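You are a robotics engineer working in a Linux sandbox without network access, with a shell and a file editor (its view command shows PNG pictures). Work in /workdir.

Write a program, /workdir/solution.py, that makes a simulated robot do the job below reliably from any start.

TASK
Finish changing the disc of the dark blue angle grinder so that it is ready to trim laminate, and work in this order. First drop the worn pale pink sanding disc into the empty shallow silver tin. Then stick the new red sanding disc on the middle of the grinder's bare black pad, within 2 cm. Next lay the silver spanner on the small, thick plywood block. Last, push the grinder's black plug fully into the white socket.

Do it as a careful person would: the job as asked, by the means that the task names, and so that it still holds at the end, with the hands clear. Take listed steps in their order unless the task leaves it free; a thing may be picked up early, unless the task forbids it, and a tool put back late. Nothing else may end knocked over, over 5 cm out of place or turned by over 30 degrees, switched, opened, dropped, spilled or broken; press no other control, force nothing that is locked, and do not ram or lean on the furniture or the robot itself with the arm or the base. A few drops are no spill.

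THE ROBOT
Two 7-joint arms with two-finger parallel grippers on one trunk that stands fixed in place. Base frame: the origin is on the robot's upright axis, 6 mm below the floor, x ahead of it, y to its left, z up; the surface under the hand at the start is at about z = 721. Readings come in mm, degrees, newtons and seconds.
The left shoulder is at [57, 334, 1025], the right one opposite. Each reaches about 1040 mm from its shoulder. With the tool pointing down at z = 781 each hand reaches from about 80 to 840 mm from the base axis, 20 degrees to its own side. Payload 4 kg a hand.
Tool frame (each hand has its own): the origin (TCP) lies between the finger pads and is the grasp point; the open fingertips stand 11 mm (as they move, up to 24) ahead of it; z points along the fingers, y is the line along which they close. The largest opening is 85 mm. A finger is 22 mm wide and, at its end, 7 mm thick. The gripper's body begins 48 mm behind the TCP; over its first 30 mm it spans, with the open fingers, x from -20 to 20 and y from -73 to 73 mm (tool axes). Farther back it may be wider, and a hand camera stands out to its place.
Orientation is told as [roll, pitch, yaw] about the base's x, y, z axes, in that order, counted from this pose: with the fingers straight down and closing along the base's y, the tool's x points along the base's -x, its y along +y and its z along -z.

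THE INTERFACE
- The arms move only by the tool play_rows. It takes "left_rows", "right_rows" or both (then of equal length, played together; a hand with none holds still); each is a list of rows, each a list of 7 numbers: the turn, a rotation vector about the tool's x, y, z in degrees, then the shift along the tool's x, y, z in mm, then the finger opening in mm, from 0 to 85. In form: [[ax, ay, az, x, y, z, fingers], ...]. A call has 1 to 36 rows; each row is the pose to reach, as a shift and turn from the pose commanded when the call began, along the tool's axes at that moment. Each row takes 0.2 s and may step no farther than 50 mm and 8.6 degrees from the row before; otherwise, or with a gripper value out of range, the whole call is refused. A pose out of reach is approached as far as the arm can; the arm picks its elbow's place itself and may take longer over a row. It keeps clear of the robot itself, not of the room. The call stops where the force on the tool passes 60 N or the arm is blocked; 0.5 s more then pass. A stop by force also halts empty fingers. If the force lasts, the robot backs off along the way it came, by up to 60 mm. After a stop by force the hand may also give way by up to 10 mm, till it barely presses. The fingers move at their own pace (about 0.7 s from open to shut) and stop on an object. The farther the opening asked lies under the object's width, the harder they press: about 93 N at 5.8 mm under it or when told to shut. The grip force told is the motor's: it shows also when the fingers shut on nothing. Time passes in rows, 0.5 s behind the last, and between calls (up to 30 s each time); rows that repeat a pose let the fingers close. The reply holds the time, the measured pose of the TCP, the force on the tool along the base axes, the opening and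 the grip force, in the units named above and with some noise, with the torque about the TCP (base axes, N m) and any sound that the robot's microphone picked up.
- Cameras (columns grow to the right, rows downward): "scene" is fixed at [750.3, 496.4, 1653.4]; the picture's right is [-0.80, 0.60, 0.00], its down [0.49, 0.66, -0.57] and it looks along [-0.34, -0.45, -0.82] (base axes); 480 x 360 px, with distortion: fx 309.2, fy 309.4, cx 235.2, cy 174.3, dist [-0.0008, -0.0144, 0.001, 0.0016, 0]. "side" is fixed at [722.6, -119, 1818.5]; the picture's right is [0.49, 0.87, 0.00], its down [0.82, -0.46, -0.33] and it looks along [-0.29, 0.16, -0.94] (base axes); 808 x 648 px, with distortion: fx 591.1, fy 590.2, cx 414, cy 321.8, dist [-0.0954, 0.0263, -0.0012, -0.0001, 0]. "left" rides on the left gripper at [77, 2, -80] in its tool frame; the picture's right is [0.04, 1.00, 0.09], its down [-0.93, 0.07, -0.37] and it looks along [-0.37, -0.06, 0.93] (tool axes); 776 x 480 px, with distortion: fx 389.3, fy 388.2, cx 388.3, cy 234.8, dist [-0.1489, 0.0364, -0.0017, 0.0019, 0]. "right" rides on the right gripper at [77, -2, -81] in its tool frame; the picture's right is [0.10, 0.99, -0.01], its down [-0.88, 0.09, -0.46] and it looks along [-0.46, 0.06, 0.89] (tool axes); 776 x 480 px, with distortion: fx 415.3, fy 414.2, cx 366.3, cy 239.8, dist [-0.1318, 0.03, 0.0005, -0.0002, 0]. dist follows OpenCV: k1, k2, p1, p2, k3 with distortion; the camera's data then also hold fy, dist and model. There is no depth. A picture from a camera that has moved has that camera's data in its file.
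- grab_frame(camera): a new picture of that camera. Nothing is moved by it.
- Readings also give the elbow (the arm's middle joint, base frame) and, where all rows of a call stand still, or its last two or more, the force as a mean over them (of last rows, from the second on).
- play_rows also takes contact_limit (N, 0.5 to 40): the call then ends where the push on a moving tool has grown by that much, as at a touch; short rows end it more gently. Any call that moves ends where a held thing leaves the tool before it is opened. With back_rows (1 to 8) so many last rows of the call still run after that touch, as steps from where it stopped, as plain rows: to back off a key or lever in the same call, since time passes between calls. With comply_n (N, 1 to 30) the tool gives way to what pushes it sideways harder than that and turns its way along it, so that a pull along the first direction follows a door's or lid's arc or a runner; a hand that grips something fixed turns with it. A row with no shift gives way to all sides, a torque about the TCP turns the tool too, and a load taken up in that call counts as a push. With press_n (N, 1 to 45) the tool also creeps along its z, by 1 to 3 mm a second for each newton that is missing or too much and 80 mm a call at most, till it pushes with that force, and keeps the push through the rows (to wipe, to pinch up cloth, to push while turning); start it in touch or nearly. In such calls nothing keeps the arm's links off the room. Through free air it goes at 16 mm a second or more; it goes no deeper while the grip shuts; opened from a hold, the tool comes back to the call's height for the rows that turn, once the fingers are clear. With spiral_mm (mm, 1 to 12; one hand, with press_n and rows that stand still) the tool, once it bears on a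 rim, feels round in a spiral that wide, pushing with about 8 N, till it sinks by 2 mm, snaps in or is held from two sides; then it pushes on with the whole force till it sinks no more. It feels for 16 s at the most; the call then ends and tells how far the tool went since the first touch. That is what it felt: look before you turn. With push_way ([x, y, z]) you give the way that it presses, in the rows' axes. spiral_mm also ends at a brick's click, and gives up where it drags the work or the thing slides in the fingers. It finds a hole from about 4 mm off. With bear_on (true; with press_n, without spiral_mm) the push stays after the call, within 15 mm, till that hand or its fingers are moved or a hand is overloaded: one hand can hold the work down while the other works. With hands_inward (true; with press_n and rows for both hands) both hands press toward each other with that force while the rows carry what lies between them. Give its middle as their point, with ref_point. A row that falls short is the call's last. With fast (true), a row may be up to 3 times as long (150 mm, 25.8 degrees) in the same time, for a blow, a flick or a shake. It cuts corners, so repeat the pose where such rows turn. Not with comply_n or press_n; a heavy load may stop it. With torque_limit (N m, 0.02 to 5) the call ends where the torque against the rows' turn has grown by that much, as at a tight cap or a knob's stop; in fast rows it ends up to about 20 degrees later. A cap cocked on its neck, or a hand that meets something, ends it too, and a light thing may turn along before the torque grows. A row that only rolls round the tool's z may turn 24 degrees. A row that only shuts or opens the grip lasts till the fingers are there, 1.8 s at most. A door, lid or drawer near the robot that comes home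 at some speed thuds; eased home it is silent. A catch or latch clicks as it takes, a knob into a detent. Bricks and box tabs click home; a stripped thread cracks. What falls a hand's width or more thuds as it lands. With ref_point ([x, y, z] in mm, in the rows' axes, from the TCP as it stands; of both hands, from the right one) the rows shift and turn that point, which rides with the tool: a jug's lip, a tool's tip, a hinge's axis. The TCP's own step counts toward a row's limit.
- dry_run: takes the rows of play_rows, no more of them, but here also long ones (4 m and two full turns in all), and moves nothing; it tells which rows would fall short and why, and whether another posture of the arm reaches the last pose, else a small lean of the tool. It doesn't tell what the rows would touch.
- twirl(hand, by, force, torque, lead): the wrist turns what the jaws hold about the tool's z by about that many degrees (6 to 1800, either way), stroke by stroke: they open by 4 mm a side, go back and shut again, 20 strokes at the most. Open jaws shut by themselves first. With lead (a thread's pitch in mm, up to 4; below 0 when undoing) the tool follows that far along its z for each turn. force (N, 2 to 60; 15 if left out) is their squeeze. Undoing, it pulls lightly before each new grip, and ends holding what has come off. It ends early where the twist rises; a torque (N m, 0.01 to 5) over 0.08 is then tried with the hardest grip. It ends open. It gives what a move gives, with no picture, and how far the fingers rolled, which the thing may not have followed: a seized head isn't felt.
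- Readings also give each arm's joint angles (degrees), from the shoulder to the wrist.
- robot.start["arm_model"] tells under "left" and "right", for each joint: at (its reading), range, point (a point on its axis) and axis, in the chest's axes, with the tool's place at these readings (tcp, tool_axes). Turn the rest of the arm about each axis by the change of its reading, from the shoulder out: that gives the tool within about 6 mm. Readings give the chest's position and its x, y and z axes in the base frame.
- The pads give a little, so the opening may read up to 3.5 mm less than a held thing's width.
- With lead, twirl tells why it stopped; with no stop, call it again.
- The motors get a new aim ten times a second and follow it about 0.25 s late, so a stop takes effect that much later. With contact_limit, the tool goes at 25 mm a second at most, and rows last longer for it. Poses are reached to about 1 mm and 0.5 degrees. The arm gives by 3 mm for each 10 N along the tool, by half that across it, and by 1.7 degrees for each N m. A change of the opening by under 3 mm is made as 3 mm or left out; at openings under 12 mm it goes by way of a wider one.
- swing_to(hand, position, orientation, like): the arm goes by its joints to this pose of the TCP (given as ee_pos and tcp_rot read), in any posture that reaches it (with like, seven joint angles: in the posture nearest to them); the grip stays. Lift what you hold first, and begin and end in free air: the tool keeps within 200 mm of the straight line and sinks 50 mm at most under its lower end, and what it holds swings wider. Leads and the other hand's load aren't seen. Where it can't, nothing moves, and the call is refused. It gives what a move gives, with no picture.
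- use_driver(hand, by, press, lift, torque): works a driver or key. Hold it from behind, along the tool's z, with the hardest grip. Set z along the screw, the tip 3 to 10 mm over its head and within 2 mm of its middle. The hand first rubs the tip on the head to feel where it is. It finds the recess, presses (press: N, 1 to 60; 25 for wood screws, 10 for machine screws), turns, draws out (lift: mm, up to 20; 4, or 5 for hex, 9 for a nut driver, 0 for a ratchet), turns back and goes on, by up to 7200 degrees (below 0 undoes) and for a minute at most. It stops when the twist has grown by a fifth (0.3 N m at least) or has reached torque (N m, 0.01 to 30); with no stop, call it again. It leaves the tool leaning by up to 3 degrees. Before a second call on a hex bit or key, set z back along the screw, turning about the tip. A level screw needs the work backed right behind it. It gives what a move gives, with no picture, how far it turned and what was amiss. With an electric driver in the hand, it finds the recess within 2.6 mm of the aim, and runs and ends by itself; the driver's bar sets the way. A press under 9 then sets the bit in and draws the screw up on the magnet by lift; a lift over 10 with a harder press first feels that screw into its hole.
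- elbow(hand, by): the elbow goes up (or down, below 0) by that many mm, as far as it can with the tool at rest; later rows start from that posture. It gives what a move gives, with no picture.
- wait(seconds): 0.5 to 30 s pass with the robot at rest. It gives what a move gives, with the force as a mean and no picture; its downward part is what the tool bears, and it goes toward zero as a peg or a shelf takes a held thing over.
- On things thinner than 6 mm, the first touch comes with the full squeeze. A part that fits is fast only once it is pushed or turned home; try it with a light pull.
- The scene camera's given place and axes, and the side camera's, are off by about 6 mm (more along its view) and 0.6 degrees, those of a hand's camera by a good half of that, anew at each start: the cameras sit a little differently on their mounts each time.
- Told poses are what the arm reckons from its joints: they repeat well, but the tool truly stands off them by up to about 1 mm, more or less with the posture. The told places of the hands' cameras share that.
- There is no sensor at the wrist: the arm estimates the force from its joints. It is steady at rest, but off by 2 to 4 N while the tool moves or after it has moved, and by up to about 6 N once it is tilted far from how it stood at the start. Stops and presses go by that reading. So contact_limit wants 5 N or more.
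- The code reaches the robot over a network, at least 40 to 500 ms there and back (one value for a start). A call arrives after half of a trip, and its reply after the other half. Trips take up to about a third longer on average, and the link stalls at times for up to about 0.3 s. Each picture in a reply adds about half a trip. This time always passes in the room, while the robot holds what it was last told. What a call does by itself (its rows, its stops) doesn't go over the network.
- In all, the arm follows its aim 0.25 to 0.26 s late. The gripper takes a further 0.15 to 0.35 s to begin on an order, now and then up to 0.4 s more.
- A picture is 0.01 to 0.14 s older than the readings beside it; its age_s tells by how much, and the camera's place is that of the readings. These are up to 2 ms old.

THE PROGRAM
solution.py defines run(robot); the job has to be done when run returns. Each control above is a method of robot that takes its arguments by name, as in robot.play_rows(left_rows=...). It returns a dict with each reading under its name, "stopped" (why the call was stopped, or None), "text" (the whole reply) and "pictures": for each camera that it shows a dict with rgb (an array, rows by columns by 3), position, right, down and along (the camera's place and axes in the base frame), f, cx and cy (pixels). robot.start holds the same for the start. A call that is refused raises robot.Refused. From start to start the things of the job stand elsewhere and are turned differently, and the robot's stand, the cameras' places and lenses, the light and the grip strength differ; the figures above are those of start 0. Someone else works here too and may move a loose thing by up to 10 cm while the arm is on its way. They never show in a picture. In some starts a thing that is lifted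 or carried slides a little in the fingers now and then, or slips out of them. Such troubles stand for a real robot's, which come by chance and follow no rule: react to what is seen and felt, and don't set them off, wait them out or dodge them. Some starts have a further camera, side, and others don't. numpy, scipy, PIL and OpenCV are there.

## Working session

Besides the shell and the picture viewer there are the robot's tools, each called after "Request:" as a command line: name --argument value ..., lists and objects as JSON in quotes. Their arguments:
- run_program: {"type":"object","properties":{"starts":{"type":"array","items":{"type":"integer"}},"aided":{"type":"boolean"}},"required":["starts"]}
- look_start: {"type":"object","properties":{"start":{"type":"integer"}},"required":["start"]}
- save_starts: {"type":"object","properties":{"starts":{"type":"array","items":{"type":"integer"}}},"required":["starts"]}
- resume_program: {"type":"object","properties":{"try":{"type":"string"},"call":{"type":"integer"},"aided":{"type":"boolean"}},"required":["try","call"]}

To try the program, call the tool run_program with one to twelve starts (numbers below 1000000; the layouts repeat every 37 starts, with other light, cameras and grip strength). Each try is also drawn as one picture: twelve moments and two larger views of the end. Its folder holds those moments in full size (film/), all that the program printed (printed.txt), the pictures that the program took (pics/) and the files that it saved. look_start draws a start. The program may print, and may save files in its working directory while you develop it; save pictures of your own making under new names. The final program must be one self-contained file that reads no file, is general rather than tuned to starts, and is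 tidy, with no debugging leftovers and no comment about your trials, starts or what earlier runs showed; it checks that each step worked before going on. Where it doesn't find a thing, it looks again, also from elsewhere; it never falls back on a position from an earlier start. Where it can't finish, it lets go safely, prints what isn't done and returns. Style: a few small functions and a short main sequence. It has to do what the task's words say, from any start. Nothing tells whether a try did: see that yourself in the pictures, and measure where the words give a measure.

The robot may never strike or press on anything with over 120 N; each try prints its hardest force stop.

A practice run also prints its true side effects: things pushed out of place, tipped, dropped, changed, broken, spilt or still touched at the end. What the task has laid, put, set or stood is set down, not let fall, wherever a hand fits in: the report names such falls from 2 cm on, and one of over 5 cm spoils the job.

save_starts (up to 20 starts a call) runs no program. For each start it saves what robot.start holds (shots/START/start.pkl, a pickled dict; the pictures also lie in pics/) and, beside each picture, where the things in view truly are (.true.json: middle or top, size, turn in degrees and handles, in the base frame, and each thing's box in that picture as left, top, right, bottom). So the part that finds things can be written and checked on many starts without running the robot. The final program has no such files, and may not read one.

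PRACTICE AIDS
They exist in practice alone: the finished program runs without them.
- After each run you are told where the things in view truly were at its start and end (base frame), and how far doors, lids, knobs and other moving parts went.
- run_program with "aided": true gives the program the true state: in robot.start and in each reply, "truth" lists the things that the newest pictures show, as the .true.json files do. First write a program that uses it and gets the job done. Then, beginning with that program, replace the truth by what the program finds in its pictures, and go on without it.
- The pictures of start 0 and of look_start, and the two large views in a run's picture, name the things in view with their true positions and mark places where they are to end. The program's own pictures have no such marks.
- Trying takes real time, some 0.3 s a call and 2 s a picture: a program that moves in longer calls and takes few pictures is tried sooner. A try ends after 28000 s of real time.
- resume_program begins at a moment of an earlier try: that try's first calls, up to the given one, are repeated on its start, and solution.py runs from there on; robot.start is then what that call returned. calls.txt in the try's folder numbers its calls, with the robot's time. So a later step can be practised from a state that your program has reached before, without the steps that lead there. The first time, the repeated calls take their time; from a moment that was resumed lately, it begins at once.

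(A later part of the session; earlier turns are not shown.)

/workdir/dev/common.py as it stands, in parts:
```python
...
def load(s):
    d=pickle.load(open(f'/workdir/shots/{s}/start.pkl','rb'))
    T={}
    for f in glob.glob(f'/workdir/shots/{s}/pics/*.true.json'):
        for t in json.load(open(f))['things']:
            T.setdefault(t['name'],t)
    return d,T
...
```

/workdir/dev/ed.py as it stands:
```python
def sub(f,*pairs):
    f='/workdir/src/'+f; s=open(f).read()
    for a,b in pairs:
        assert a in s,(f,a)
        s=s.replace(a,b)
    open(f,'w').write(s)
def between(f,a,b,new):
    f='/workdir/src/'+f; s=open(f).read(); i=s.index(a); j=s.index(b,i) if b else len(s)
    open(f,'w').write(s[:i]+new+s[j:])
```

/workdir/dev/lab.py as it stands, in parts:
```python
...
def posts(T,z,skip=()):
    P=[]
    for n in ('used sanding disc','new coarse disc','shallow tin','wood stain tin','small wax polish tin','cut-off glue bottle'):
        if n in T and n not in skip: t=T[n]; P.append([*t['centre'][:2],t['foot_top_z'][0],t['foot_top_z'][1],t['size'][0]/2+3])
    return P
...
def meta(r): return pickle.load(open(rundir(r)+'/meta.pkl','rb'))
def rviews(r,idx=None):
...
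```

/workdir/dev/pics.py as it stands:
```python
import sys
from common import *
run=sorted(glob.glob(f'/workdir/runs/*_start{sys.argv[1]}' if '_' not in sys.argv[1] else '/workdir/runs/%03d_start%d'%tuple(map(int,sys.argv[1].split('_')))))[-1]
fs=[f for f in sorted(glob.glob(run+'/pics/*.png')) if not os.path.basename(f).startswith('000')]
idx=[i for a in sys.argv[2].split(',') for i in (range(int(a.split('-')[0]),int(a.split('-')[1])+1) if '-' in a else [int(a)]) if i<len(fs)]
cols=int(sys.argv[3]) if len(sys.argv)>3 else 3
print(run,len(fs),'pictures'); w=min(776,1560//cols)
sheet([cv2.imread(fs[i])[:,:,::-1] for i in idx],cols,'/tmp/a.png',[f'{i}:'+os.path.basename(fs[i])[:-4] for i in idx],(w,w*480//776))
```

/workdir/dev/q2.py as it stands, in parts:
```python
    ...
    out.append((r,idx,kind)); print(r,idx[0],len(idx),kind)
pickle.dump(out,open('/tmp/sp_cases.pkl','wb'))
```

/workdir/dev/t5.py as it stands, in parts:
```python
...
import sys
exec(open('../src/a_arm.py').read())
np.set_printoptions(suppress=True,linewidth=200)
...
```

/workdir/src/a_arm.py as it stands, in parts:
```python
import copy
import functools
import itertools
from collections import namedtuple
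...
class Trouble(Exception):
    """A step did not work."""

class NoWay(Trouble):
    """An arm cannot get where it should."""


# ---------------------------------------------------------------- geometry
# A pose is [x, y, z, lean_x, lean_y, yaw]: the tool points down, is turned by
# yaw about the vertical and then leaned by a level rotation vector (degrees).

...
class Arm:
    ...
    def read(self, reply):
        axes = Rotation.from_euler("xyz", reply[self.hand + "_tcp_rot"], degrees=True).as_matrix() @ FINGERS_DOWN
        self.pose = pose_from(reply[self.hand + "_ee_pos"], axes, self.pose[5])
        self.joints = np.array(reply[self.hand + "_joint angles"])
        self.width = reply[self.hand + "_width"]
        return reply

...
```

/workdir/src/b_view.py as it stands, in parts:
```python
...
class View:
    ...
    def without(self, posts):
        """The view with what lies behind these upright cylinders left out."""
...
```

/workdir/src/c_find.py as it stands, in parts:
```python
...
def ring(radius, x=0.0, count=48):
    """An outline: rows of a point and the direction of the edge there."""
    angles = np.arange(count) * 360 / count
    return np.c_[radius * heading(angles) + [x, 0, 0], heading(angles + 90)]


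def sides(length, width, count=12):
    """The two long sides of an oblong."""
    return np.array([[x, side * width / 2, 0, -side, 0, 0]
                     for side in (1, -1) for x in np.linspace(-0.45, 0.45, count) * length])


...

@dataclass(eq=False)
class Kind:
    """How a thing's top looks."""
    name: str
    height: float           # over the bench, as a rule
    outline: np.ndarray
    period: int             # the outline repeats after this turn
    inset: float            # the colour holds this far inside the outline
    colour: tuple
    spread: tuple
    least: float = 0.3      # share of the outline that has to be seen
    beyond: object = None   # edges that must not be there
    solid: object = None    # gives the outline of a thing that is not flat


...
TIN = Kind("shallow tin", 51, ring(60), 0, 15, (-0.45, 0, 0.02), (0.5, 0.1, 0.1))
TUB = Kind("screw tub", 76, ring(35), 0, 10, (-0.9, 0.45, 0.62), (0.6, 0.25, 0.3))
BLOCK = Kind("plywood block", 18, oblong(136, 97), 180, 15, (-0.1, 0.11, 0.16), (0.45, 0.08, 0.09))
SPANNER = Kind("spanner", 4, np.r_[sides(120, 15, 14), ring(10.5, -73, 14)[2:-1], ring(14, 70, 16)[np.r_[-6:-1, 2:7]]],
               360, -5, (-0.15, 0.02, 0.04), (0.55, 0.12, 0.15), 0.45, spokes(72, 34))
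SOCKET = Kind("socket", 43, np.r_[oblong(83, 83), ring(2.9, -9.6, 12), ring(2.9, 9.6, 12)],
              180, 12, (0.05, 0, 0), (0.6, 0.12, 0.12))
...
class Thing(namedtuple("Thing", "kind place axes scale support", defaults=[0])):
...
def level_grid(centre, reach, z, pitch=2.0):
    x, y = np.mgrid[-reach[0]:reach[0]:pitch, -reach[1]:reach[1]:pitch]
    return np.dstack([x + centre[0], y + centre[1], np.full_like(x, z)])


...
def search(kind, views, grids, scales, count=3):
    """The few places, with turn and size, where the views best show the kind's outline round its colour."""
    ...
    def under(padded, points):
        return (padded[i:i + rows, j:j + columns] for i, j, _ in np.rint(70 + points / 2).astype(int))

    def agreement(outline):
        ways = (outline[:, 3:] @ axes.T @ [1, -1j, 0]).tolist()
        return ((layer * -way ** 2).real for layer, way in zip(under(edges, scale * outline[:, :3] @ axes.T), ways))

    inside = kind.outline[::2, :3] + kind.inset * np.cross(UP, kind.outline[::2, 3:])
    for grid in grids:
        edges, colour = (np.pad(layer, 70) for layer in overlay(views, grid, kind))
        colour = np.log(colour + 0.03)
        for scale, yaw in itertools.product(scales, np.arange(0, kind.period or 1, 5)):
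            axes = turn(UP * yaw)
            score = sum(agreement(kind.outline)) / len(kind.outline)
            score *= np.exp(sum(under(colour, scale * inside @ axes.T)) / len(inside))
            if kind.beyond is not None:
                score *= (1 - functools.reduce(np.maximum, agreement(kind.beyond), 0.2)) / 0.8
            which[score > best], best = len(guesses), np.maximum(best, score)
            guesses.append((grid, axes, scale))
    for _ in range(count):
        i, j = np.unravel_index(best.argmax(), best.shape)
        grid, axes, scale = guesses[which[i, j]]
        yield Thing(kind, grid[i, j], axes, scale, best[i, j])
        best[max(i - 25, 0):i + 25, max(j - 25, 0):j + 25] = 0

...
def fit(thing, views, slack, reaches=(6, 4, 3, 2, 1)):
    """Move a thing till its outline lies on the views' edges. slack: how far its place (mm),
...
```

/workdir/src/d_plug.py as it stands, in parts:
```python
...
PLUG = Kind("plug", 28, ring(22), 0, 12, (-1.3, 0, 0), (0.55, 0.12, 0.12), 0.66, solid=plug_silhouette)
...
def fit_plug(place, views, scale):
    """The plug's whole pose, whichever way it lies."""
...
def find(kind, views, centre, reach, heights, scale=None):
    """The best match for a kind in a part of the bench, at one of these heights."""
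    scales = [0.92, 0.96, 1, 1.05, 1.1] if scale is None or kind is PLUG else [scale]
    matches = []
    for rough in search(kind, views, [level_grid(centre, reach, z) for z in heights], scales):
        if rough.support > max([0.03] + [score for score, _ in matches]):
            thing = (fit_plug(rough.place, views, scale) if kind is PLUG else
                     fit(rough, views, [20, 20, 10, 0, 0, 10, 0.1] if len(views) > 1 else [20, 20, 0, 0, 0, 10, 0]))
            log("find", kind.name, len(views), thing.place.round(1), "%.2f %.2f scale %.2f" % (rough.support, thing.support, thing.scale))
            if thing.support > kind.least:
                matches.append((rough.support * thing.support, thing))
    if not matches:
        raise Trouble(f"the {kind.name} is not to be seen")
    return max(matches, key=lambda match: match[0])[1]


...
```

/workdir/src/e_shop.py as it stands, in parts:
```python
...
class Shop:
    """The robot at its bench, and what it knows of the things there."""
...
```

```bash
cd /workdir/dev && cat > q3.py <<'E'
from lab import *
cases=[c for c in pickle.load(open('/tmp/sp_cases.pkl','rb')) if not (c[0]=='18_1' and c[1][0]>75) and not (c[0]=='19_0' and 47<c[1][0]<80) and not (c[0]=='19_8' and c[1][0]>70)]
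def shank(xs,ws): return np.array([[x,s*np.interp(x,xs,ws),0,-s,0,0] for s in (1,-1) for x in np.linspace(xs[0],xs[-1],14)])
O1=np.r_[shank([-58,0,48],[5.8,6.5,8]),ring(10.3,-75,14)[2:-1],ring(14,71,16)[np.r_[-6:-1,2:7]]]
O2=np.r_[O1,ring(6,-75,8)]
import dataclasses
K={'old':SPANNER,
 'o1':dataclasses.replace(SPANNER,outline=O1,colour=(-0.15,0.05,0.08),spread=(0.6,0.16,0.2)),
 'o2':dataclasses.replace(SPANNER,outline=O2,colour=(-0.15,0.05,0.08),spread=(0.6,0.16,0.2),beyond=None),
}
for r,idx,kind in cases:
    V=rviews(r,idx); S=V[-1].pic; T=V[-1].truth; t=T['spanner']; c=np.array(t['centre'],float)
    if r=='19_2' and 32<=idx[0]<41: c=np.array([691,-22,711.])
    z=S['bench'] or meta(r)[-1]['bench']
    V=[v.without(posts(T,z)) for v in V]
    area=Shop.AREA if len(idx)>3 else (S['things']['spanner'][0],(130,130))
    line='%5s %3d %2d %-6s'%(r,idx[0],len(idx),kind)
    for name,k in K.items():
        sc=[0.9,0.96,1.02] if idx[0]==0 else [t['size'][0]/170]
        res=[]
        for g in search(k,V,[level_grid(*area,z+h) for h in ((4,22) if idx[0] else (4,))],sc):
            f=fit(g,V,[20,20,2,0,0,10,0.03],(4,3,2,1)); res.append((np.linalg.norm((f.place-c)[:2]),g.support,f.support))
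        good=[x for x in res if x[0]<25] or [(99,0,0)]; bad=[x for x in res if x[0]>=25]
        line+=' | %s e%3.0f %.2f %.2f riv %.2f %.2f'%(name,*good[0],max(x[1] for x in bad),max(x[2] for x in bad))
    print(line,flush=True)
E
time python3 q3.py
```

```text
 18_0   0 12 bench  | old e  4 0.51 0.64 riv 0.26 0.44 | o1 e  4 0.49 0.66 riv 0.30 0.36 | o2 e  3 0.44 0.60 riv 0.35 0.54
 18_1   0 12 bench  | old e  2 0.48 0.70 riv 0.26 0.58 | o1 e  0 0.46 0.71 riv 0.27 0.67 | o2 e  2 0.42 0.63 riv 0.28 0.51
 18_1  58  3 bench  | old e 99 0.00 0.00 riv 0.11 0.15 | o1 e 99 0.00 0.00 riv 0.09 0.14 | o2 e 99 0.00 0.00 riv 0.11 0.14
 18_1  61 12 bench  | old e  4 0.52 0.75 riv 0.28 0.52 | o1 e  2 0.47 0.72 riv 0.30 0.53 | o2 e  0 0.43 0.70 riv 0.30 0.49
 18_1  73  3 bench  | old e 99 0.00 0.00 riv 0.11 0.15 | o1 e 99 0.00 0.00 riv 0.08 0.13 | o2 e 99 0.00 0.00 riv 0.10 0.13
 19_0   0 12 bench  | old e  2 0.53 0.65 riv 0.33 0.34 | o1 e  4 0.50 0.66 riv 0.34 0.44 | o2 e  4 0.46 0.63 riv 0.35 0.56
 19_0  28  3 bench  | old e  3 0.44 0.44 riv 0.18 0.27 | o1 e  1 0.46 0.49 riv 0.18 0.23 | o2 e  1 0.42 0.43 riv 0.21 0.36
 19_0  31 12 bench  | old e  2 0.52 0.68 riv 0.33 0.48 | o1 e  2 0.52 0.69 riv 0.33 0.35 | o2 e  2 0.47 0.68 riv 0.35 0.52
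 19_0  43  3 bench  | old e  3 0.37 0.41 riv 0.18 0.20 | o1 e  1 0.39 0.55 riv 0.18 0.23 | o2 e  1 0.35 0.53 riv 0.19 0.26
 19_0  47  3 bench  | old e  4 0.43 0.41 riv 0.20 0.26 | o1 e  0 0.42 0.56 riv 0.19 0.25 | o2 e  3 0.40 0.42 riv 0.19 0.25
 19_0  82  3 bench  | old e  5 0.39 0.47 riv 0.20 0.20 | o1 e  1 0.41 0.63 riv 0.19 0.23 | o2 e  3 0.37 0.51 riv 0.20 0.19
 19_0  87  3 block  | old e 99 0.00 0.00 riv 0.12 0.27 | o1 e  3 0.18 0.69 riv 0.15 0.23 | o2 e  7 0.20 0.49 riv 0.16 0.27
 19_0  90 12 block  | old e 99 0.00 0.00 riv 0.33 0.33 | o1 e  1 0.39 0.77 riv 0.33 0.38 | o2 e  1 0.41 0.77 riv 0.35 0.67
 19_1   0 12 bench  | old e  1 0.49 0.66 riv 0.26 0.63 | o1 e  1 0.46 0.69 riv 0.29 0.64 | o2 e  3 0.42 0.65 riv 0.28 0.64
 19_1  28  3 bench  | old e  0 0.43 0.42 riv 0.14 0.20 | o1 e  4 0.41 0.44 riv 0.17 0.30 | o2 e  4 0.38 0.48 riv 0.17 0.31
 19_1  33  3 block  | old e 19 0.17 0.45 riv 0.16 0.36 | o1 e 19 0.27 0.57 riv 0.23 0.50 | o2 e  1 0.37 0.68 riv 0.20 0.47
 19_2   0 12 bench  | old e  2 0.50 0.72 riv 0.24 0.78 | o1 e  2 0.49 0.78 riv 0.26 0.70 | o2 e  0 0.50 0.74 riv 0.35 0.77
 19_2  28  3 bench  | old e  3 0.39 0.44 riv 0.13 0.18 | o1 e  2 0.37 0.52 riv 0.13 0.26 | o2 e  3 0.36 0.48 riv 0.16 0.33
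 19_2  32  3 bench  | old e  5 0.42 0.52 riv 0.12 0.23 | o1 e  1 0.43 0.60 riv 0.13 0.34 | o2 e  2 0.38 0.64 riv 0.18 0.34
 19_2  35  3 bench  | old e  3 0.38 0.45 riv 0.13 0.27 | o1 e  2 0.38 0.42 riv 0.12 0.27 | o2 e  2 0.37 0.49 riv 0.16 0.28
 19_2  38  3 bench  | old e  3 0.39 0.45 riv 0.13 0.22 | o1 e  1 0.39 0.46 riv 0.13 0.25 | o2 e  2 0.36 0.47 riv 0.15 0.30
 19_2  43  3 block  | old e 23 0.16 0.34 riv 0.17 0.30 | o1 e 22 0.28 0.48 riv 0.15 0.22 | o2 e  1 0.36 0.74 riv 0.18 0.33
 19_4   0 12 bench  | old e  3 0.47 0.72 riv 0.26 0.64 | o1 e  2 0.48 0.77 riv 0.26 0.53 | o2 e  2 0.44 0.74 riv 0.35 0.57
 19_4  32  3 bench  | old e  2 0.39 0.47 riv 0.15 0.15 | o1 e  0 0.38 0.66 riv 0.14 0.14 | o2 e  0 0.39 0.68 riv 0.17 0.23
 19_4  37  3 block  | old e 99 0.00 0.00 riv 0.18 0.39 | o1 e 22 0.25 0.54 riv 0.29 0.46 | o2 e  2 0.43 0.71 riv 0.20 0.28
 19_6   0 12 bench  | old e  9 0.29 0.44 riv 0.22 0.45 | o1 e  8 0.30 0.46 riv 0.22 0.41 | o2 e  1 0.37 0.59 riv 0.26 0.52
 19_6  28  3 bench  | old e  1 0.21 0.59 riv 0.16 0.26 | o1 e  1 0.24 0.52 riv 0.16 0.25 | o2 e  0 0.26 0.67 riv 0.20 0.22
 19_6  31 12 bench  | old e  2 0.27 0.53 riv 0.21 0.38 | o1 e  2 0.26 0.56 riv 0.24 0.47 | o2 e  1 0.39 0.63 riv 0.25 0.51
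 19_6  43  3 bench  | old e  1 0.22 0.61 riv 0.15 0.21 | o1 e  1 0.23 0.73 riv 0.17 0.28 | o2 e  0 0.25 0.69 riv 0.19 0.47
 19_8   0 12 bench  | old e  3 0.45 0.73 riv 0.25 0.43 | o1 e  3 0.48 0.77 riv 0.29 0.45 | o2 e  2 0.46 0.75 riv 0.46 0.60
 19_8  28  3 bench  | old e  9 0.47 0.50 riv 0.25 0.31 | o1 e  2 0.49 0.48 riv 0.22 0.30 | o2 e  3 0.49 0.51 riv 0.26 0.39
 19_8  33  3 block  | old e 99 0.00 0.00 riv 0.19 0.24 | o1 e 23 0.21 0.48 riv 0.20 0.22 | o2 e  3 0.28 0.55 riv 0.18 0.23
 19_8  36 12 block  | old e 99 0.00 0.00 riv 0.26 0.57 | o1 e 99 0.00 0.00 riv 0.38 0.65 | o2 e  2 0.47 0.79 riv 0.41 0.55
 19_8  48  3 absent | old e 99 0.00 0.00 riv 0.18 0.35 | o1 e 99 0.00 0.00 riv 0.24 0.28 | o2 e 99 0.00 0.00 riv 0.37 0.49
 19_8  51  3 absent | old e 99 0.00 0.00 riv 0.18 0.35 | o1 e 99 0.00 0.00 riv 0.23 0.30 | o2 e 99 0.00 0.00 riv 0.38 0.49
 19_8  54 12 block  | old e 99 0.00 0.00 riv 0.26 0.64 | o1 e 99 0.00 0.00 riv 0.39 0.66 | o2 e  2 0.47 0.79 riv 0.42 0.55
 19_8  66  3 block  | old e 99 0.00 0.00 riv 0.17 0.29 | o1 e 11 0.20 0.43 riv 0.21 0.25 | o2 e  3 0.27 0.53 riv 0.18 0.25
 19_8  69  3 block  | old e 99 0.00 0.00 riv 0.18 0.24 | o1 e 24 0.19 0.48 riv 0.22 0.23 | o2 e  3 0.26 0.53 riv 0.18 0.26
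real	2m49.872s
user	2m21.491s
sys	0m2.773s
```

```bash
cd /workdir/dev && python3 - <<'E'
from ed import *
sub('c_find.py',
("""            score = sum(agreement(kind.outline)) / len(kind.outline)
            score *= np.exp(sum(under(colour, scale * inside @ axes.T)) / len(inside))
""","""            score = np.exp(sum(under(colour, scale * inside @ axes.T)) / len(inside))
            for part in np.split(kind.outline, kind.parts):
                score *= (sum(agreement(part)) / len(part)).clip(0.01) ** (1 / kind.parts)
"""),
("""    solid: object = None ""","""    parts: int = 1          # so many equal parts of the outline must each be there
    solid: object = None """))
s=open('q3.py').read()
i=s.index('def shank'); j=s.index('for r,idx,kind in cases')
s=s[:i]+'''def shank(xs,ws,n): return np.array([[x,s*np.interp(x,xs,ws),0,-s,0,0] for s in (1,-1) for x in np.linspace(xs[0],xs[-1],n)])
O1=np.r_[ring(10.3,-75,15)[2:-1],ring(6,-75,8),shank([-58,0,48],[5.8,6.5,8],10),ring(14,71,32)[np.r_[-12:-2,3:13]]]
import dataclasses
R=dataclasses.replace
k1=R(SPANNER,outline=O1,colour=(-0.15,0.05,0.08),spread=(0.6,0.16,0.2),beyond=None,parts=3,inset=0)
K={'p3':k1,'p3b':R(k1,beyond=np.r_[sides(240,13,2),sides(270,13,2)])}
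'''+s[j:]
s=s.replace("for r,idx,kind in cases:","for r,idx,kind in cases[int(sys.argv[1])::2]:")
open('q3.py','w').write(s)
E
export OMP_NUM_THREADS=1; (python3 q3.py 0 >/tmp/o0 & python3 q3.py 1 >/tmp/o1; wait); sort /tmp/o0 /tmp/o1
```

```text
 18_0   0 12 bench  | p3 e  4 0.35 0.55 riv 0.21 0.48 | p3b e  4 0.35 0.55 riv 0.20 0.42
 18_1   0 12 bench  | p3 e  1 0.32 0.63 riv 0.20 0.47 | p3b e  1 0.32 0.63 riv 0.20 0.38
 18_1  58  3 bench  | p3 e 99 0.00 0.00 riv 0.07 0.13 | p3b e 99 0.00 0.00 riv 0.07 0.13
 18_1  61 12 bench  | p3 e  1 0.34 0.67 riv 0.21 0.47 | p3b e  1 0.34 0.67 riv 0.20 0.43
 18_1  73  3 bench  | p3 e 99 0.00 0.00 riv 0.08 0.10 | p3b e 99 0.00 0.00 riv 0.08 0.10
 19_0   0 12 bench  | p3 e  4 0.34 0.51 riv 0.22 0.46 | p3b e  4 0.34 0.51 riv 0.20 0.36
 19_0  28  3 bench  | p3 e  2 0.34 0.47 riv 0.16 0.22 | p3b e  2 0.34 0.47 riv 0.16 0.22
 19_0  31 12 bench  | p3 e  2 0.37 0.64 riv 0.22 0.50 | p3b e  2 0.37 0.64 riv 0.22 0.43
 19_0  43  3 bench  | p3 e  2 0.28 0.41 riv 0.15 0.20 | p3b e  2 0.28 0.41 riv 0.14 0.22
 19_0  47  3 bench  | p3 e  0 0.35 0.53 riv 0.15 0.19 | p3b e  0 0.35 0.53 riv 0.15 0.19
 19_0  82  3 bench  | p3 e  4 0.32 0.49 riv 0.17 0.22 | p3b e  4 0.32 0.49 riv 0.17 0.21
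 19_0  87  3 block  | p3 e  1 0.16 0.63 riv 0.13 0.17 | p3b e  1 0.16 0.63 riv 0.13 0.17
 19_0  90 12 block  | p3 e  1 0.34 0.78 riv 0.22 0.41 | p3b e  1 0.34 0.78 riv 0.21 0.47
 19_1   0 12 bench  | p3 e  3 0.32 0.55 riv 0.20 0.46 | p3b e  3 0.32 0.55 riv 0.19 0.54
 19_1  28  3 bench  | p3 e  5 0.30 0.40 riv 0.10 0.20 | p3b e  5 0.30 0.40 riv 0.10 0.14
 19_1  33  3 block  | p3 e  1 0.32 0.65 riv 0.12 0.19 | p3b e  1 0.32 0.65 riv 0.12 0.19
 19_2   0 12 bench  | p3 e  1 0.40 0.67 riv 0.26 0.73 | p3b e  1 0.40 0.67 riv 0.22 0.55
 19_2  28  3 bench  | p3 e  3 0.24 0.40 riv 0.12 0.17 | p3b e  3 0.24 0.40 riv 0.10 0.21
 19_2  32  3 bench  | p3 e  2 0.26 0.63 riv 0.11 0.24 | p3b e  2 0.26 0.63 riv 0.11 0.17
 19_2  35  3 bench  | p3 e  1 0.25 0.51 riv 0.10 0.15 | p3b e  1 0.25 0.51 riv 0.10 0.20
 19_2  38  3 bench  | p3 e  2 0.24 0.52 riv 0.10 0.15 | p3b e  2 0.24 0.52 riv 0.10 0.18
 19_2  43  3 block  | p3 e  1 0.23 0.69 riv 0.14 0.30 | p3b e  1 0.23 0.69 riv 0.13 0.22
 19_4   0 12 bench  | p3 e  2 0.40 0.67 riv 0.25 0.51 | p3b e  2 0.40 0.67 riv 0.21 0.41
 19_4  32  3 bench  | p3 e  1 0.33 0.64 riv 0.13 0.20 | p3b e  1 0.33 0.64 riv 0.13 0.20
 19_4  37  3 block  | p3 e  1 0.35 0.67 riv 0.18 0.23 | p3b e  1 0.35 0.67 riv 0.17 0.22
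 19_6   0 12 bench  | p3 e  2 0.27 0.49 riv 0.20 0.43 | p3b e  1 0.20 0.43 riv 0.18 0.40
 19_6  28  3 bench  | p3 e  3 0.13 0.38 riv 0.14 0.20 | p3b e 16 0.13 0.28 riv 0.10 0.22
 19_6  31 12 bench  | p3 e  3 0.26 0.47 riv 0.19 0.47 | p3b e  1 0.20 0.52 riv 0.17 0.35
 19_6  43  3 bench  | p3 e 14 0.15 0.29 riv 0.11 0.35 | p3b e 14 0.15 0.29 riv 0.10 0.19
 19_8   0 12 bench  | p3 e  4 0.41 0.73 riv 0.33 0.56 | p3b e  4 0.41 0.73 riv 0.25 0.53
 19_8  28  3 bench  | p3 e  4 0.37 0.53 riv 0.16 0.21 | p3b e  4 0.37 0.53 riv 0.15 0.19
 19_8  33  3 block  | p3 e  2 0.24 0.57 riv 0.14 0.18 | p3b e  2 0.24 0.57 riv 0.14 0.18
 19_8  36 12 block  | p3 e  2 0.36 0.73 riv 0.32 0.54 | p3b e  2 0.36 0.73 riv 0.22 0.42
 19_8  48  3 absent | p3 e 99 0.00 0.00 riv 0.21 0.28 | p3b e 99 0.00 0.00 riv 0.21 0.28
 19_8  51  3 absent | p3 e 99 0.00 0.00 riv 0.22 0.29 | p3b e 99 0.00 0.00 riv 0.21 0.31
 19_8  54 12 block  | p3 e  2 0.36 0.74 riv 0.31 0.52 | p3b e  2 0.36 0.74 riv 0.24 0.43
 19_8  66  3 block  | p3 e  2 0.23 0.57 riv 0.13 0.19 | p3b e  2 0.23 0.57 riv 0.13 0.18
 19_8  69  3 block  | p3 e  2 0.22 0.58 riv 0.13 0.24 | p3b e  2 0.22 0.58 riv 0.13 0.19
```

```bash
cd /workdir/dev && python3 pics.py 19_6 2,3,9,28-30 3
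```

```text
/workdir/runs/019_start6 46 pictures
```

View /tmp/a.png

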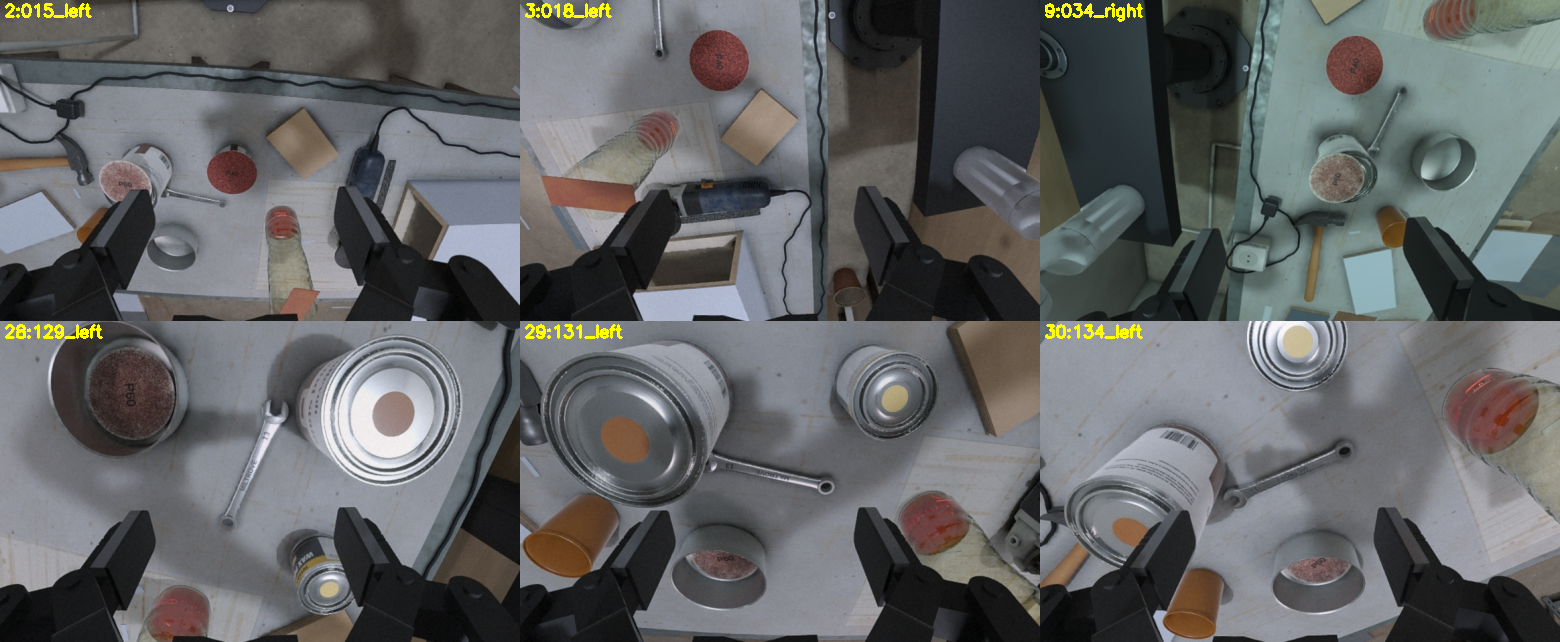

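```bash
cd /workdir/dev && python3 - <<'E'
s=open('q3.py').read()
i=s.index('O1=np.r_'); j=s.index('for r,idx,kind in cases')
s=s[:i]+'''O1=np.r_[ring(10.3,-75,15)[2:-1],ring(6,-75,10),ring(14,71,16)[np.r_[-6:-1,2:7]],shank([-58,0,48],[5.8,6.5,8],16)]
import dataclasses
R=dataclasses.replace
k1=R(SPANNER,outline=O1,colour=(-0.15,0.05,0.08),spread=(0.7,0.16,0.2),beyond=None,parts=2,inset=0)
K={'p2':k1,'p2b':R(k1,beyond=np.r_[sides(240,13,2),sides(270,13,2)])}
'''+s[j:]
open('q3.py','w').write(s)
E
export OMP_NUM_THREADS=1; (python3 q3.py 0 >/tmp/o0 & python3 q3.py 1 >/tmp/o1; wait); sort /tmp/o0 /tmp/o1
```

```text
 18_0   0 12 bench  | p2 e  3 0.43 0.61 riv 0.27 0.54 | p2b e  3 0.43 0.61 riv 0.24 0.37
 18_1   0 12 bench  | p2 e  2 0.39 0.65 riv 0.24 0.51 | p2b e  2 0.39 0.65 riv 0.23 0.63
 18_1  58  3 bench  | p2 e 99 0.00 0.00 riv 0.09 0.16 | p2b e 99 0.00 0.00 riv 0.09 0.16
 18_1  61 12 bench  | p2 e  0 0.41 0.70 riv 0.25 0.48 | p2b e  0 0.41 0.70 riv 0.24 0.48
 18_1  73  3 bench  | p2 e 99 0.00 0.00 riv 0.09 0.09 | p2b e 99 0.00 0.00 riv 0.09 0.09
 19_0   0 12 bench  | p2 e  5 0.45 0.64 riv 0.30 0.53 | p2b e  5 0.45 0.64 riv 0.24 0.46
 19_0  28  3 bench  | p2 e  1 0.41 0.44 riv 0.18 0.36 | p2b e  1 0.41 0.44 riv 0.18 0.22
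 19_0  31 12 bench  | p2 e  2 0.46 0.65 riv 0.29 0.52 | p2b e  2 0.46 0.65 riv 0.25 0.39
 19_0  43  3 bench  | p2 e  2 0.35 0.38 riv 0.17 0.24 | p2b e  2 0.35 0.38 riv 0.17 0.23
 19_0  47  3 bench  | p2 e  1 0.41 0.53 riv 0.18 0.25 | p2b e  1 0.41 0.53 riv 0.18 0.21
 19_0  82  3 bench  | p2 e  3 0.40 0.54 riv 0.20 0.27 | p2b e  3 0.40 0.54 riv 0.20 0.22
 19_0  87  3 block  | p2 e  1 0.21 0.68 riv 0.16 0.31 | p2b e  1 0.21 0.68 riv 0.16 0.31
 19_0  90 12 block  | p2 e  1 0.43 0.79 riv 0.29 0.60 | p2b e  1 0.43 0.79 riv 0.26 0.44
 19_1   0 12 bench  | p2 e  3 0.40 0.64 riv 0.24 0.64 | p2b e  3 0.39 0.64 riv 0.24 0.64
 19_1  28  3 bench  | p2 e  4 0.36 0.49 riv 0.14 0.35 | p2b e  4 0.36 0.49 riv 0.14 0.24
 19_1  33  3 block  | p2 e  1 0.39 0.70 riv 0.17 0.48 | p2b e  1 0.39 0.70 riv 0.14 0.22
 19_2   0 12 bench  | p2 e  0 0.48 0.73 riv 0.32 0.83 | p2b e  0 0.48 0.73 riv 0.26 0.61
 19_2  28  3 bench  | p2 e  9 0.30 0.49 riv 0.14 0.31 | p2b e  9 0.30 0.49 riv 0.13 0.21
 19_2  32  3 bench  | p2 e  1 0.32 0.64 riv 0.15 0.20 | p2b e  1 0.32 0.64 riv 0.14 0.19
 19_2  35  3 bench  | p2 e  2 0.31 0.48 riv 0.12 0.22 | p2b e  2 0.31 0.48 riv 0.12 0.19
 19_2  38  3 bench  | p2 e  2 0.30 0.49 riv 0.13 0.30 | p2b e  2 0.30 0.49 riv 0.12 0.20
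 19_2  43  3 block  | p2 e  1 0.32 0.74 riv 0.17 0.26 | p2b e  1 0.32 0.74 riv 0.16 0.24
 19_4   0 12 bench  | p2 e  2 0.44 0.73 riv 0.31 0.57 | p2b e  2 0.44 0.73 riv 0.25 0.42
 19_4  32  3 bench  | p2 e  0 0.38 0.67 riv 0.13 0.17 | p2b e  0 0.38 0.67 riv 0.13 0.17
 19_4  37  3 block  | p2 e  2 0.41 0.74 riv 0.21 0.32 | p2b e  2 0.41 0.74 riv 0.21 0.26
 19_6   0 12 bench  | p2 e  4 0.38 0.62 riv 0.23 0.48 | p2b e  4 0.33 0.62 riv 0.21 0.39
 19_6  28  3 bench  | p2 e  1 0.22 0.53 riv 0.14 0.46 | p2b e  3 0.18 0.45 riv 0.15 0.23
 19_6  31 12 bench  | p2 e  1 0.35 0.64 riv 0.22 0.44 | p2b e  1 0.27 0.65 riv 0.21 0.38
 19_6  43  3 bench  | p2 e  1 0.21 0.60 riv 0.14 0.49 | p2b e  4 0.18 0.35 riv 0.13 0.24
 19_8   0 12 bench  | p2 e  5 0.45 0.71 riv 0.43 0.60 | p2b e  5 0.45 0.71 riv 0.31 0.60
 19_8  28  3 bench  | p2 e  4 0.48 0.50 riv 0.23 0.42 | p2b e  4 0.48 0.50 riv 0.23 0.42
 19_8  33  3 block  | p2 e  3 0.29 0.66 riv 0.16 0.23 | p2b e  3 0.29 0.66 riv 0.16 0.23
 19_8  36 12 block  | p2 e  3 0.44 0.77 riv 0.38 0.63 | p2b e  3 0.44 0.77 riv 0.29 0.45
 19_8  48  3 absent | p2 e 99 0.00 0.00 riv 0.25 0.31 | p2b e 99 0.00 0.00 riv 0.24 0.31
 19_8  51  3 absent | p2 e 99 0.00 0.00 riv 0.26 0.31 | p2b e 99 0.00 0.00 riv 0.24 0.36
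 19_8  54 12 block  | p2 e  3 0.45 0.79 riv 0.39 0.60 | p2b e  3 0.45 0.79 riv 0.30 0.43
 19_8  66  3 block  | p2 e  3 0.27 0.69 riv 0.15 0.23 | p2b e  3 0.27 0.69 riv 0.15 0.24
 19_8  69  3 block  | p2 e  4 0.27 0.64 riv 0.16 0.18 | p2b e  4 0.27 0.64 riv 0.16 0.22
```

```bash
cd /workdir && for s in 1 2 4; do echo "== $s"; awk '/stayed plug/{f=1} f' runs/019_start$s/log.txt | grep -v "choose" | cut -c1-260; done; cat dev/fake.py | head -90
```

```text
== 1
  325 c138 p41 stayed plug [1.5 1.1] 0.78
  340 c143 p41    . right [ 397.4 -395.3  843.    -0.1   -0.2 -361.5] w 34.0 F [-0.1, -0.1, -0.3]  
  340 c144 p41    truth grinder plug [438.0, -159.0, 730.0] -> [398.0, -396.0, 816.0] yaw 89.0 tilt 1
  340 c144 p41    load [ 397.3 -395.3  825.7] w 34.0
  340 c144 p42 in hand 0 [ 397.3 -395.3  825.7]
  349 c147 p42    . right [ 399.  -395.6  780.     0.6    0.9 -361.9] w 34.0 F [-0.2, 1.1, 1.2] snap stopped in row 5 (right hand): it sank and bears again, or is held from two sides; the commanded pose is now the measured one
  349 c147 p42 spiral stopped in row 5 (right hand): it sank and bears again, or is held from two sides; the commanded pose is now the measured one [ 0.3  0.1 12.7]
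  352 c148 p42 press None None [ 0.4 -0.1 12.7]
  372 c155 p42    truth grinder plug [398.0, -396.0, 816.0] -> [399.0, -396.0, 753.0] yaw 89.0 tilt 0
  386 c161 p46 flips [(np.float64(1.0), np.float32(0.93), np.float32(0.005)), (np.float64(-1.0), np.float32(0.92), np.float32(0.033))]
  386 c161 p46 find plug 4 [ 398.5 -395.1  762.5] 0.09 0.93 scale 0.97
  386 c161 p46 in socket [ 0.2  0.3 12.4] [ 0.01 -0.01  1.  ]
== 2
  362 c171 p51 stayed plug [-0.2 -0.2] 0.91
  376 c177 p51    truth grinder plug [487.0, -215.0, 727.0] -> [423.0, -428.0, 812.0] yaw -85.0 tilt 2
  376 c177 p51    load [ 422.9 -428.1  822.8] w 33.7
  376 c177 p52 in hand 0 [ 422.9 -428.1  822.8]
  397 c180 p52 spiral None [ 0.6  1.5 14.5]
  400 c181 p52    . right [ 425.1 -427.2  776.8   -0.    -1.  -356.3] w 33.7 F [-16.1, -10.5, 45.8] snap 
  400 c181 p52 press None snap [ 0.7  1.1 12.9]
  418 c188 p52    truth grinder plug [423.0, -428.0, 812.0] -> [425.0, -427.0, 750.0] yaw -86.0 tilt 0
  431 c194 p56 flips [(np.float64(1.0), np.float32(0.92), np.float32(0.017)), (np.float64(-0.99), np.float32(0.88), np.float32(0.02))]
  431 c194 p56 find plug 4 [ 424.6 -427.8  759.5] 0.13 0.92 scale 0.96
  431 c194 p56 in socket [ 0.6  0.6 12.7] [-0.    0.02  1.  ]
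== 4
  391 c151 p45 stayed plug [ 0.1 -0. ] 0.88
  406 c156 p45    . right [ 370.4 -401.8  833.9    0.1   -0.    -3.7] w 34.1 F [0.3, 1.3, 1.1]  
  406 c157 p45    truth grinder plug [433.0, -457.0, 722.0] -> [370.0, -402.0, 808.0] yaw -94.0 tilt 1
  406 c157 p45    load [ 369.9 -401.7  816.6] w 34.1
  406 c157 p46 in hand 0 [ 369.9 -401.7  816.6]
  414 c160 p46    . right [ 370.4 -401.7  770.4   -0.6   -0.3   -3.3] w 34.1 F [0.3, 2.3, 0.9] snap stopped in row 5 (right hand): it sank and bears again, or is held from two sides; the commanded pose is now the measured one
  414 c160 p46 spiral stopped in row 5 (right hand): it sank and bears again, or is held from two sides; the commanded pose is now the measured one [ 0.2 -0.3 11.9]
  417 c161 p46    . right [ 370.4 -401.5  770.1   -0.5   -0.6   -3.2] w 33.5 F [-8.3, 0.1, 42.1]  
  417 c161 p46 press None None [ 0.3 -0.1 11.6]
  427 c167 p46    truth grinder plug [370.0, -402.0, 808.0] -> [370.0, -402.0, 745.0] yaw -94.0 tilt 0
  441 c173 p50 flips [(np.float64(1.0), np.float32(0.9), np.float32(0.004)), (np.float64(-0.99), np.float32(0.89), np.float32(0.03))]
  441 c173 p50 find plug 4 [ 370.  -401.5  752.8] 0.09 0.90 scale 0.97
  441 c173 p50 in socket [ 0.2  0.1 11.7] [-0.01 -0.02  1.  ]
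# reachability of the planned moves on all layouts, with a kinematic stand-in for the robot
exec(open('/workdir/dev/lab.py').read())
VERB='-v' in sys.argv
OUT=[]
def log(*a):
    if a[0] in('choose','TROUBLE'):
        import inspect as I
        names=[f.function for f in I.stack()[1:7]]
        who=[n for n in names if n not in('choose','travel','approach')][0]
        OUT.append((who,a))
        if VERB: print('  ',who,*a)
class Robot:
    class Refused(Exception): pass
    def __init__(s,d): s.start=d; s.st=dict(d); s.m={h:Arm(s,h) for h in('left','right')}; s.rows=0; s.calls=0; s.w=1.2
    def put(s,h,p,q):
        s.st[h+'_ee_pos']=p[:3]; s.st[h+'_tcp_rot']=Rotation.from_matrix(axes_of(p)@FINGERS_DOWN).as_euler('xyz',degrees=True); s.st[h+'_joint angles']=q; s.m[h].pose=p; s.m[h].joints=q
    def play_rows(s,**k):
        h='left' if 'left_rows' in k else 'right'; rows=np.array(k[h+'_rows']); m=s.m[h]; A=axes_of(m.pose); p0=p=m.pose; q=m.joints[None]; assert len(rows)<=36,len(rows)
        last=np.zeros(7)
        for r in rows:
            assert np.linalg.norm(r[3:6]-last[3:6])<50 and np.linalg.norm(turn_of(turn(last[:3]).T@turn(r[:3])))<8.6; last=r
            p=pose_from(p0[:3]+A@r[3:6],A@turn(r[:3]),p[5]); q,_,miss=m.follow(q,p[None])
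            if 'contact_limit' in k and len(rows)<18 and np.linalg.norm(r[3:6])>17: break
        s.rows+=len(rows); s.calls+=1
        s.put(h,p,q[0]); s.st[h+'_width']=rows[-1,6] or s.w; s.st['stopped']='touch' if 'contact_limit' in k else None
        return dict(s.st)
    def swing_to(s,hand,position,orientation,like):
        m=s.m[hand]; q=np.array([like],float); pl,ax,_,_=m.forward(q)
        for p in np.linspace(pose_from(pl[0],ax[0],0),m.pose,20): q,_,_=m.follow(q,p[None])
        OUT.append(('swing',('TROUBLE',str(m.joints[:3].round())))); s.put(hand,m.pose,q[0]); return dict(s.st)
def explain(arm,route,posts):
    q,last=arm.joints[None],arm.pose
    for leg,goal in enumerate(route):
        G=[];M=[];Q=[]
        for p in np.linspace(last,goal,14)[1:]:
            q,pts,miss=arm.follow(q,p[None]); c,rad=arm.balls(p[None],pts,0<leg<=TRANSIT); g=(gaps(c,posts)-rad[:,None])[0]; G.append((round(float(g.min())),*map(int,np.unravel_index(g.argmin(),g.shape)))); M.append(miss[0]); Q.append(q[0])
        print('      leg',leg,goal.round(),'gap,ball,post',min(G),np.round(posts[min(G)[2]]),'miss %.0f'%max(M),q[0].round(),'minq2 %.0f'%np.min(Q,0)[1])
        last=goal
choose0=Arm.choose
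def choose(arm,options,posts,bench):
    options=list(options)
    try: return choose0(arm,options,posts,bench)
    except Trouble:
        if '-x' in sys.argv:
            print(len(options),'options',arm.limits)
            R=np.array([t+p for c,p in options for t in list(arm.transits(p[0],(bench+100,bench+180,bench+270,1130)))[::max(1,len(options)//8)]]); arm.rate(R,posts); g,p=arm.debug
            for i in {np.minimum(g.min(1),p).argmax(),p.argmax()}: print('   route',g[i].min(),p[i]); explain(arm,R[i],posts)
            sys.exit()
        raise
Arm.choose=choose
def tilt_of(s):
    f=f'/workdir/data/{s}.plug'
    return pickle.load(open(f,'rb')) if os.path.exists(f) else None
for s in [int(a) for a in sys.argv[1:] if a.isdigit()] or range(37):
    d,T=load(s); OUT.clear(); t0=time.time()
    if os.path.exists(f'/workdir/data/{s}.pkl'): T={**pickle.load(open(f'/workdir/data/{s}.pkl','rb'))[11]['truth'],**T}
    d0=dict(d); d0.update({k:v for k,v in load(0)[0].items() if k.startswith(('left','right','arm_model','chest'))})
    r=Robot(d0); shop=Shop(r); shop.bench=T['plywood block']['foot_top_z'][0]; shop.scale=sc=T['grinder pad face']['size'][0]/100
    def th(k,n,scale=None,dz=0): t=T[n]; return Thing(k,top(t)+dz*UP,turn(UP*t['yaw']),scale or t['size'][0]/np.ptp(k.outline[:,0]))
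    for k,n in((PAD,'grinder pad face'),(WORN,'used sanding disc'),(NEW,'new coarse disc'),(TIN,'shallow tin'),(TUB,'amber screw tub'),(BOTTLE,'cut-off glue bottle'),(BLOCK,'plywood block'),(SOCKET,'socket')):
        if n in T: shop.things[k]=th(k,n)
    shop.things[SPANNER]=th(SPANNER,'spanner',dz=-5); p=th(PLUG,'grinder plug',sc); pp=tilt_of(s)
    shop.things[PLUG]=p._replace(place=np.r_[p.place[:2],shop.bench+30*sc]) if pp is None else p._replace(place=pp[0],axes=pp[1])
    shop.things[GRINDER]=Thing(GRINDER,shop.things[PAD].place-130*heading(T['socket']['yaw']-90),np.eye(3),1)
    if 'wood stain tin' not in T: t=T['used sanding disc']; T['wood stain tin']=dict(t,centre=t['centre']+20*sc*heading(T['socket']['yaw']-80),size=np.multiply(t['size'],1.085))
    if 'small wax polish tin' not in T: t=T['new coarse disc']; T['small wax polish tin']=dict(t,size=np.multiply(t['size'],.72))
    shop.stands={WORN:th(WORN,'wood stain tin'),NEW:th(NEW,'small wax polish tin')}
    for a in shop.arms: a.go(pose_at([450,a.side*450,1140],a.side*30),pose_at([400,a.side*500,1140],a.side*30))
    shop.survey=lambda:0; shop.look=lambda arm:1; has_stayed=lambda *a:True
    def loc(kind,*a):
        r.w={SPANNER:14,PLUG:34*sc}.get(kind,1.2); return shop.things[kind]
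    shop.locate=loc; seen=set()
    def arrived(shop,t):
        if np.linalg.norm((t.place-shop.things[{WORN:TIN,NEW:PAD,SPANNER:BLOCK,PLUG:SOCKET}[t.kind]].place)[:2])<30:
            if t.kind is NEW: shop.things[NEW]=t._replace(place=shop.things[PAD].place+UP)
            if t.kind is WORN: shop.things[WORN]=t._replace(place=shop.things[TIN].place-45*UP)
            return True
        seen.add(t.kind)
    in_tin=on_pad=on_block=in_socket=arrived
    Shop0=Shop; Shop=lambda r:shop; run(r); Shop=Shop0
    print(s,'rows',r.rows,'calls',r.calls,'%.0fs'%(time.time()-t0),'look max',max(int(a[3][5:]) for w,a in OUT if w=='look_at'),'|','|'.join(w[:7]+' '+(a[3][5:]+' '+a[4].replace('gap ','g').replace('play ','p') if a[0]=='choose' else '!'+a[1]) for w,a in OUT if w not in('look_at','park','swing') and (a[0]!='choose' or int(a[3][5:])>65)),flush=True)
```

```bash
cd /workdir/dev && python3 - <<'E'
from ed import *
sub('a_arm.py',('''class NoWay(Trouble):
    """An arm cannot get where it should."""
''','''class NoWay(Trouble):
    """An arm cannot get where it should."""


class Unseen(Trouble):
    """The pictures do not show a thing."""
'''))
between('c_find.py','def sides(','@dataclass','''def sides(length, width, count=12, taper=0.0):
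    """The two long sides of an oblong."""
    return np.array([[x * length, side * (width + x * taper) / 2, 0, -side, 0, 0]
                     for side in (1, -1) for x in np.linspace(-0.45, 0.45, count)])


def oblong(length, width):
    return np.r_[sides(length, width), sides(width, length)[:, [1, 0, 2, 4, 3, 5]] * [1, 1, 1, 1, -1, 1]]


''')
between('c_find.py','SPANNER = Kind','SOCKET = Kind','''SPANNER_ENDS = np.r_[ring(10.3, -75, 15)[2:-1], ring(6, -75, 10), ring(14, 71, 16)[np.r_[-6:-1, 2:7]]]
SPANNER = Kind("spanner", 4, np.r_[SPANNER_ENDS, sides(116, 13.4, 16, taper=4.5)], 360, 0,
               (-0.15, 0.05, 0.08), (0.7, 0.16, 0.2), 0.36, beyond=np.r_[sides(240, 13, 2), sides(270, 13, 2)], parts=2)
''')
sub('c_find.py',
("score *= (1 - functools.reduce(np.maximum, agreement(kind.beyond), 0.2)) / 0.8","score *= 1 - (sum(agreement(kind.beyond)) / len(kind.beyond)).clip(0)"),
("(-0.9, 0.45, 0.62), (0.6, 0.25, 0.3))","(-0.9, 0.45, 0.62), (0.6, 0.25, 0.3), 0)"))
sub('a_arm.py',("import functools\n",""))
sub('d_plug.py',
("""            thing = (fit_plug(rough.place, views, scale) if kind is PLUG else
                     fit(rough, views, [20, 20, 10, 0, 0, 10, 0.1] if len(views) > 1 else [20, 20, 0, 0, 0, 10, 0]))
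""","""            thing = (fit_plug(rough.place, views, scale) if kind is PLUG else
                     fit(rough, views, [20, 20, min(10, kind.height / 3), 0, 0, 10, 0.03 if scale else 0.1]))
"""),
('raise Trouble(f"the {kind.name} is not to be seen")','raise Unseen(f"the {kind.name} is not to be seen")'))
s=open('q3.py').read()
i=s.index('def shank'); j=s.index('for r,idx,kind in cases')
s=s[:i]+"K={'new':SPANNER}\n"+s[j:]
s=s.replace("[20,20,2,0,0,10,0.03],(4,3,2,1)","[20,20,1.3,0,0,10,0.03]").replace("[0.9,0.96,1.02]","[0.92, 0.96, 1, 1.05, 1.1]")
open('q3.py','w').write(s)
E
export OMP_NUM_THREADS=1; (python3 q3.py 0 >/tmp/o0 & python3 q3.py 1 >/tmp/o1; wait); sort /tmp/o0 /tmp/o1 | paste - - 
```

```text
 18_0   0 12 bench  | new e  2 0.42 0.63 riv 0.24 0.40	 18_1   0 12 bench  | new e  5 0.38 0.64 riv 0.24 0.38
 18_1  58  3 bench  | new e 99 0.00 0.00 riv 0.09 0.15	 18_1  61 12 bench  | new e  0 0.40 0.68 riv 0.24 0.45
 18_1  73  3 bench  | new e 99 0.00 0.00 riv 0.09 0.10	 19_0   0 12 bench  | new e  2 0.46 0.67 riv 0.24 0.44
 19_0  28  3 bench  | new e  1 0.40 0.44 riv 0.18 0.22	 19_0  31 12 bench  | new e  2 0.46 0.66 riv 0.25 0.40
 19_0  43  3 bench  | new e  2 0.34 0.53 riv 0.16 0.25	 19_0  47  3 bench  | new e  2 0.41 0.51 riv 0.17 0.23
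 19_0  82  3 bench  | new e  3 0.40 0.52 riv 0.18 0.20	 19_0  87  3 block  | new e  1 0.20 0.68 riv 0.16 0.23
 19_0  90 12 block  | new e  1 0.43 0.79 riv 0.25 0.41	 19_1   0 12 bench  | new e  2 0.39 0.66 riv 0.23 0.60
 19_1  28  3 bench  | new e  2 0.36 0.39 riv 0.14 0.23	 19_1  33  3 block  | new e  1 0.39 0.70 riv 0.15 0.45
 19_2   0 12 bench  | new e  0 0.49 0.75 riv 0.31 0.78	 19_2  28  3 bench  | new e  3 0.30 0.44 riv 0.13 0.30
 19_2  32  3 bench  | new e  1 0.32 0.64 riv 0.14 0.19	 19_2  35  3 bench  | new e  2 0.30 0.47 riv 0.12 0.16
 19_2  38  3 bench  | new e  2 0.30 0.49 riv 0.12 0.17	 19_2  43  3 block  | new e  1 0.32 0.75 riv 0.15 0.20
 19_4   0 12 bench  | new e  4 0.43 0.70 riv 0.28 0.55	 19_4  32  3 bench  | new e  0 0.38 0.62 riv 0.13 0.19
 19_4  37  3 block  | new e  2 0.41 0.73 riv 0.20 0.30	 19_6   0 12 bench  | new e  2 0.29 0.62 riv 0.21 0.39
 19_6  28  3 bench  | new e  2 0.18 0.50 riv 0.16 0.39	 19_6  31 12 bench  | new e  1 0.29 0.64 riv 0.21 0.36
 19_6  43  3 bench  | new e  1 0.19 0.64 riv 0.13 0.24	 19_8   0 12 bench  | new e  3 0.46 0.73 riv 0.36 0.58
 19_8  28  3 bench  | new e  4 0.47 0.52 riv 0.21 0.34	 19_8  33  3 block  | new e  2 0.28 0.65 riv 0.16 0.22
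 19_8  36 12 block  | new e  2 0.44 0.80 riv 0.37 0.61	 19_8  48  3 absent | new e 99 0.00 0.00 riv 0.24 0.33
 19_8  51  3 absent | new e 99 0.00 0.00 riv 0.24 0.31	 19_8  54 12 block  | new e  2 0.44 0.77 riv 0.36 0.61
 19_8  66  3 block  | new e  3 0.27 0.69 riv 0.16 0.16	 19_8  69  3 block  | new e  3 0.27 0.68 riv 0.16 0.17
```

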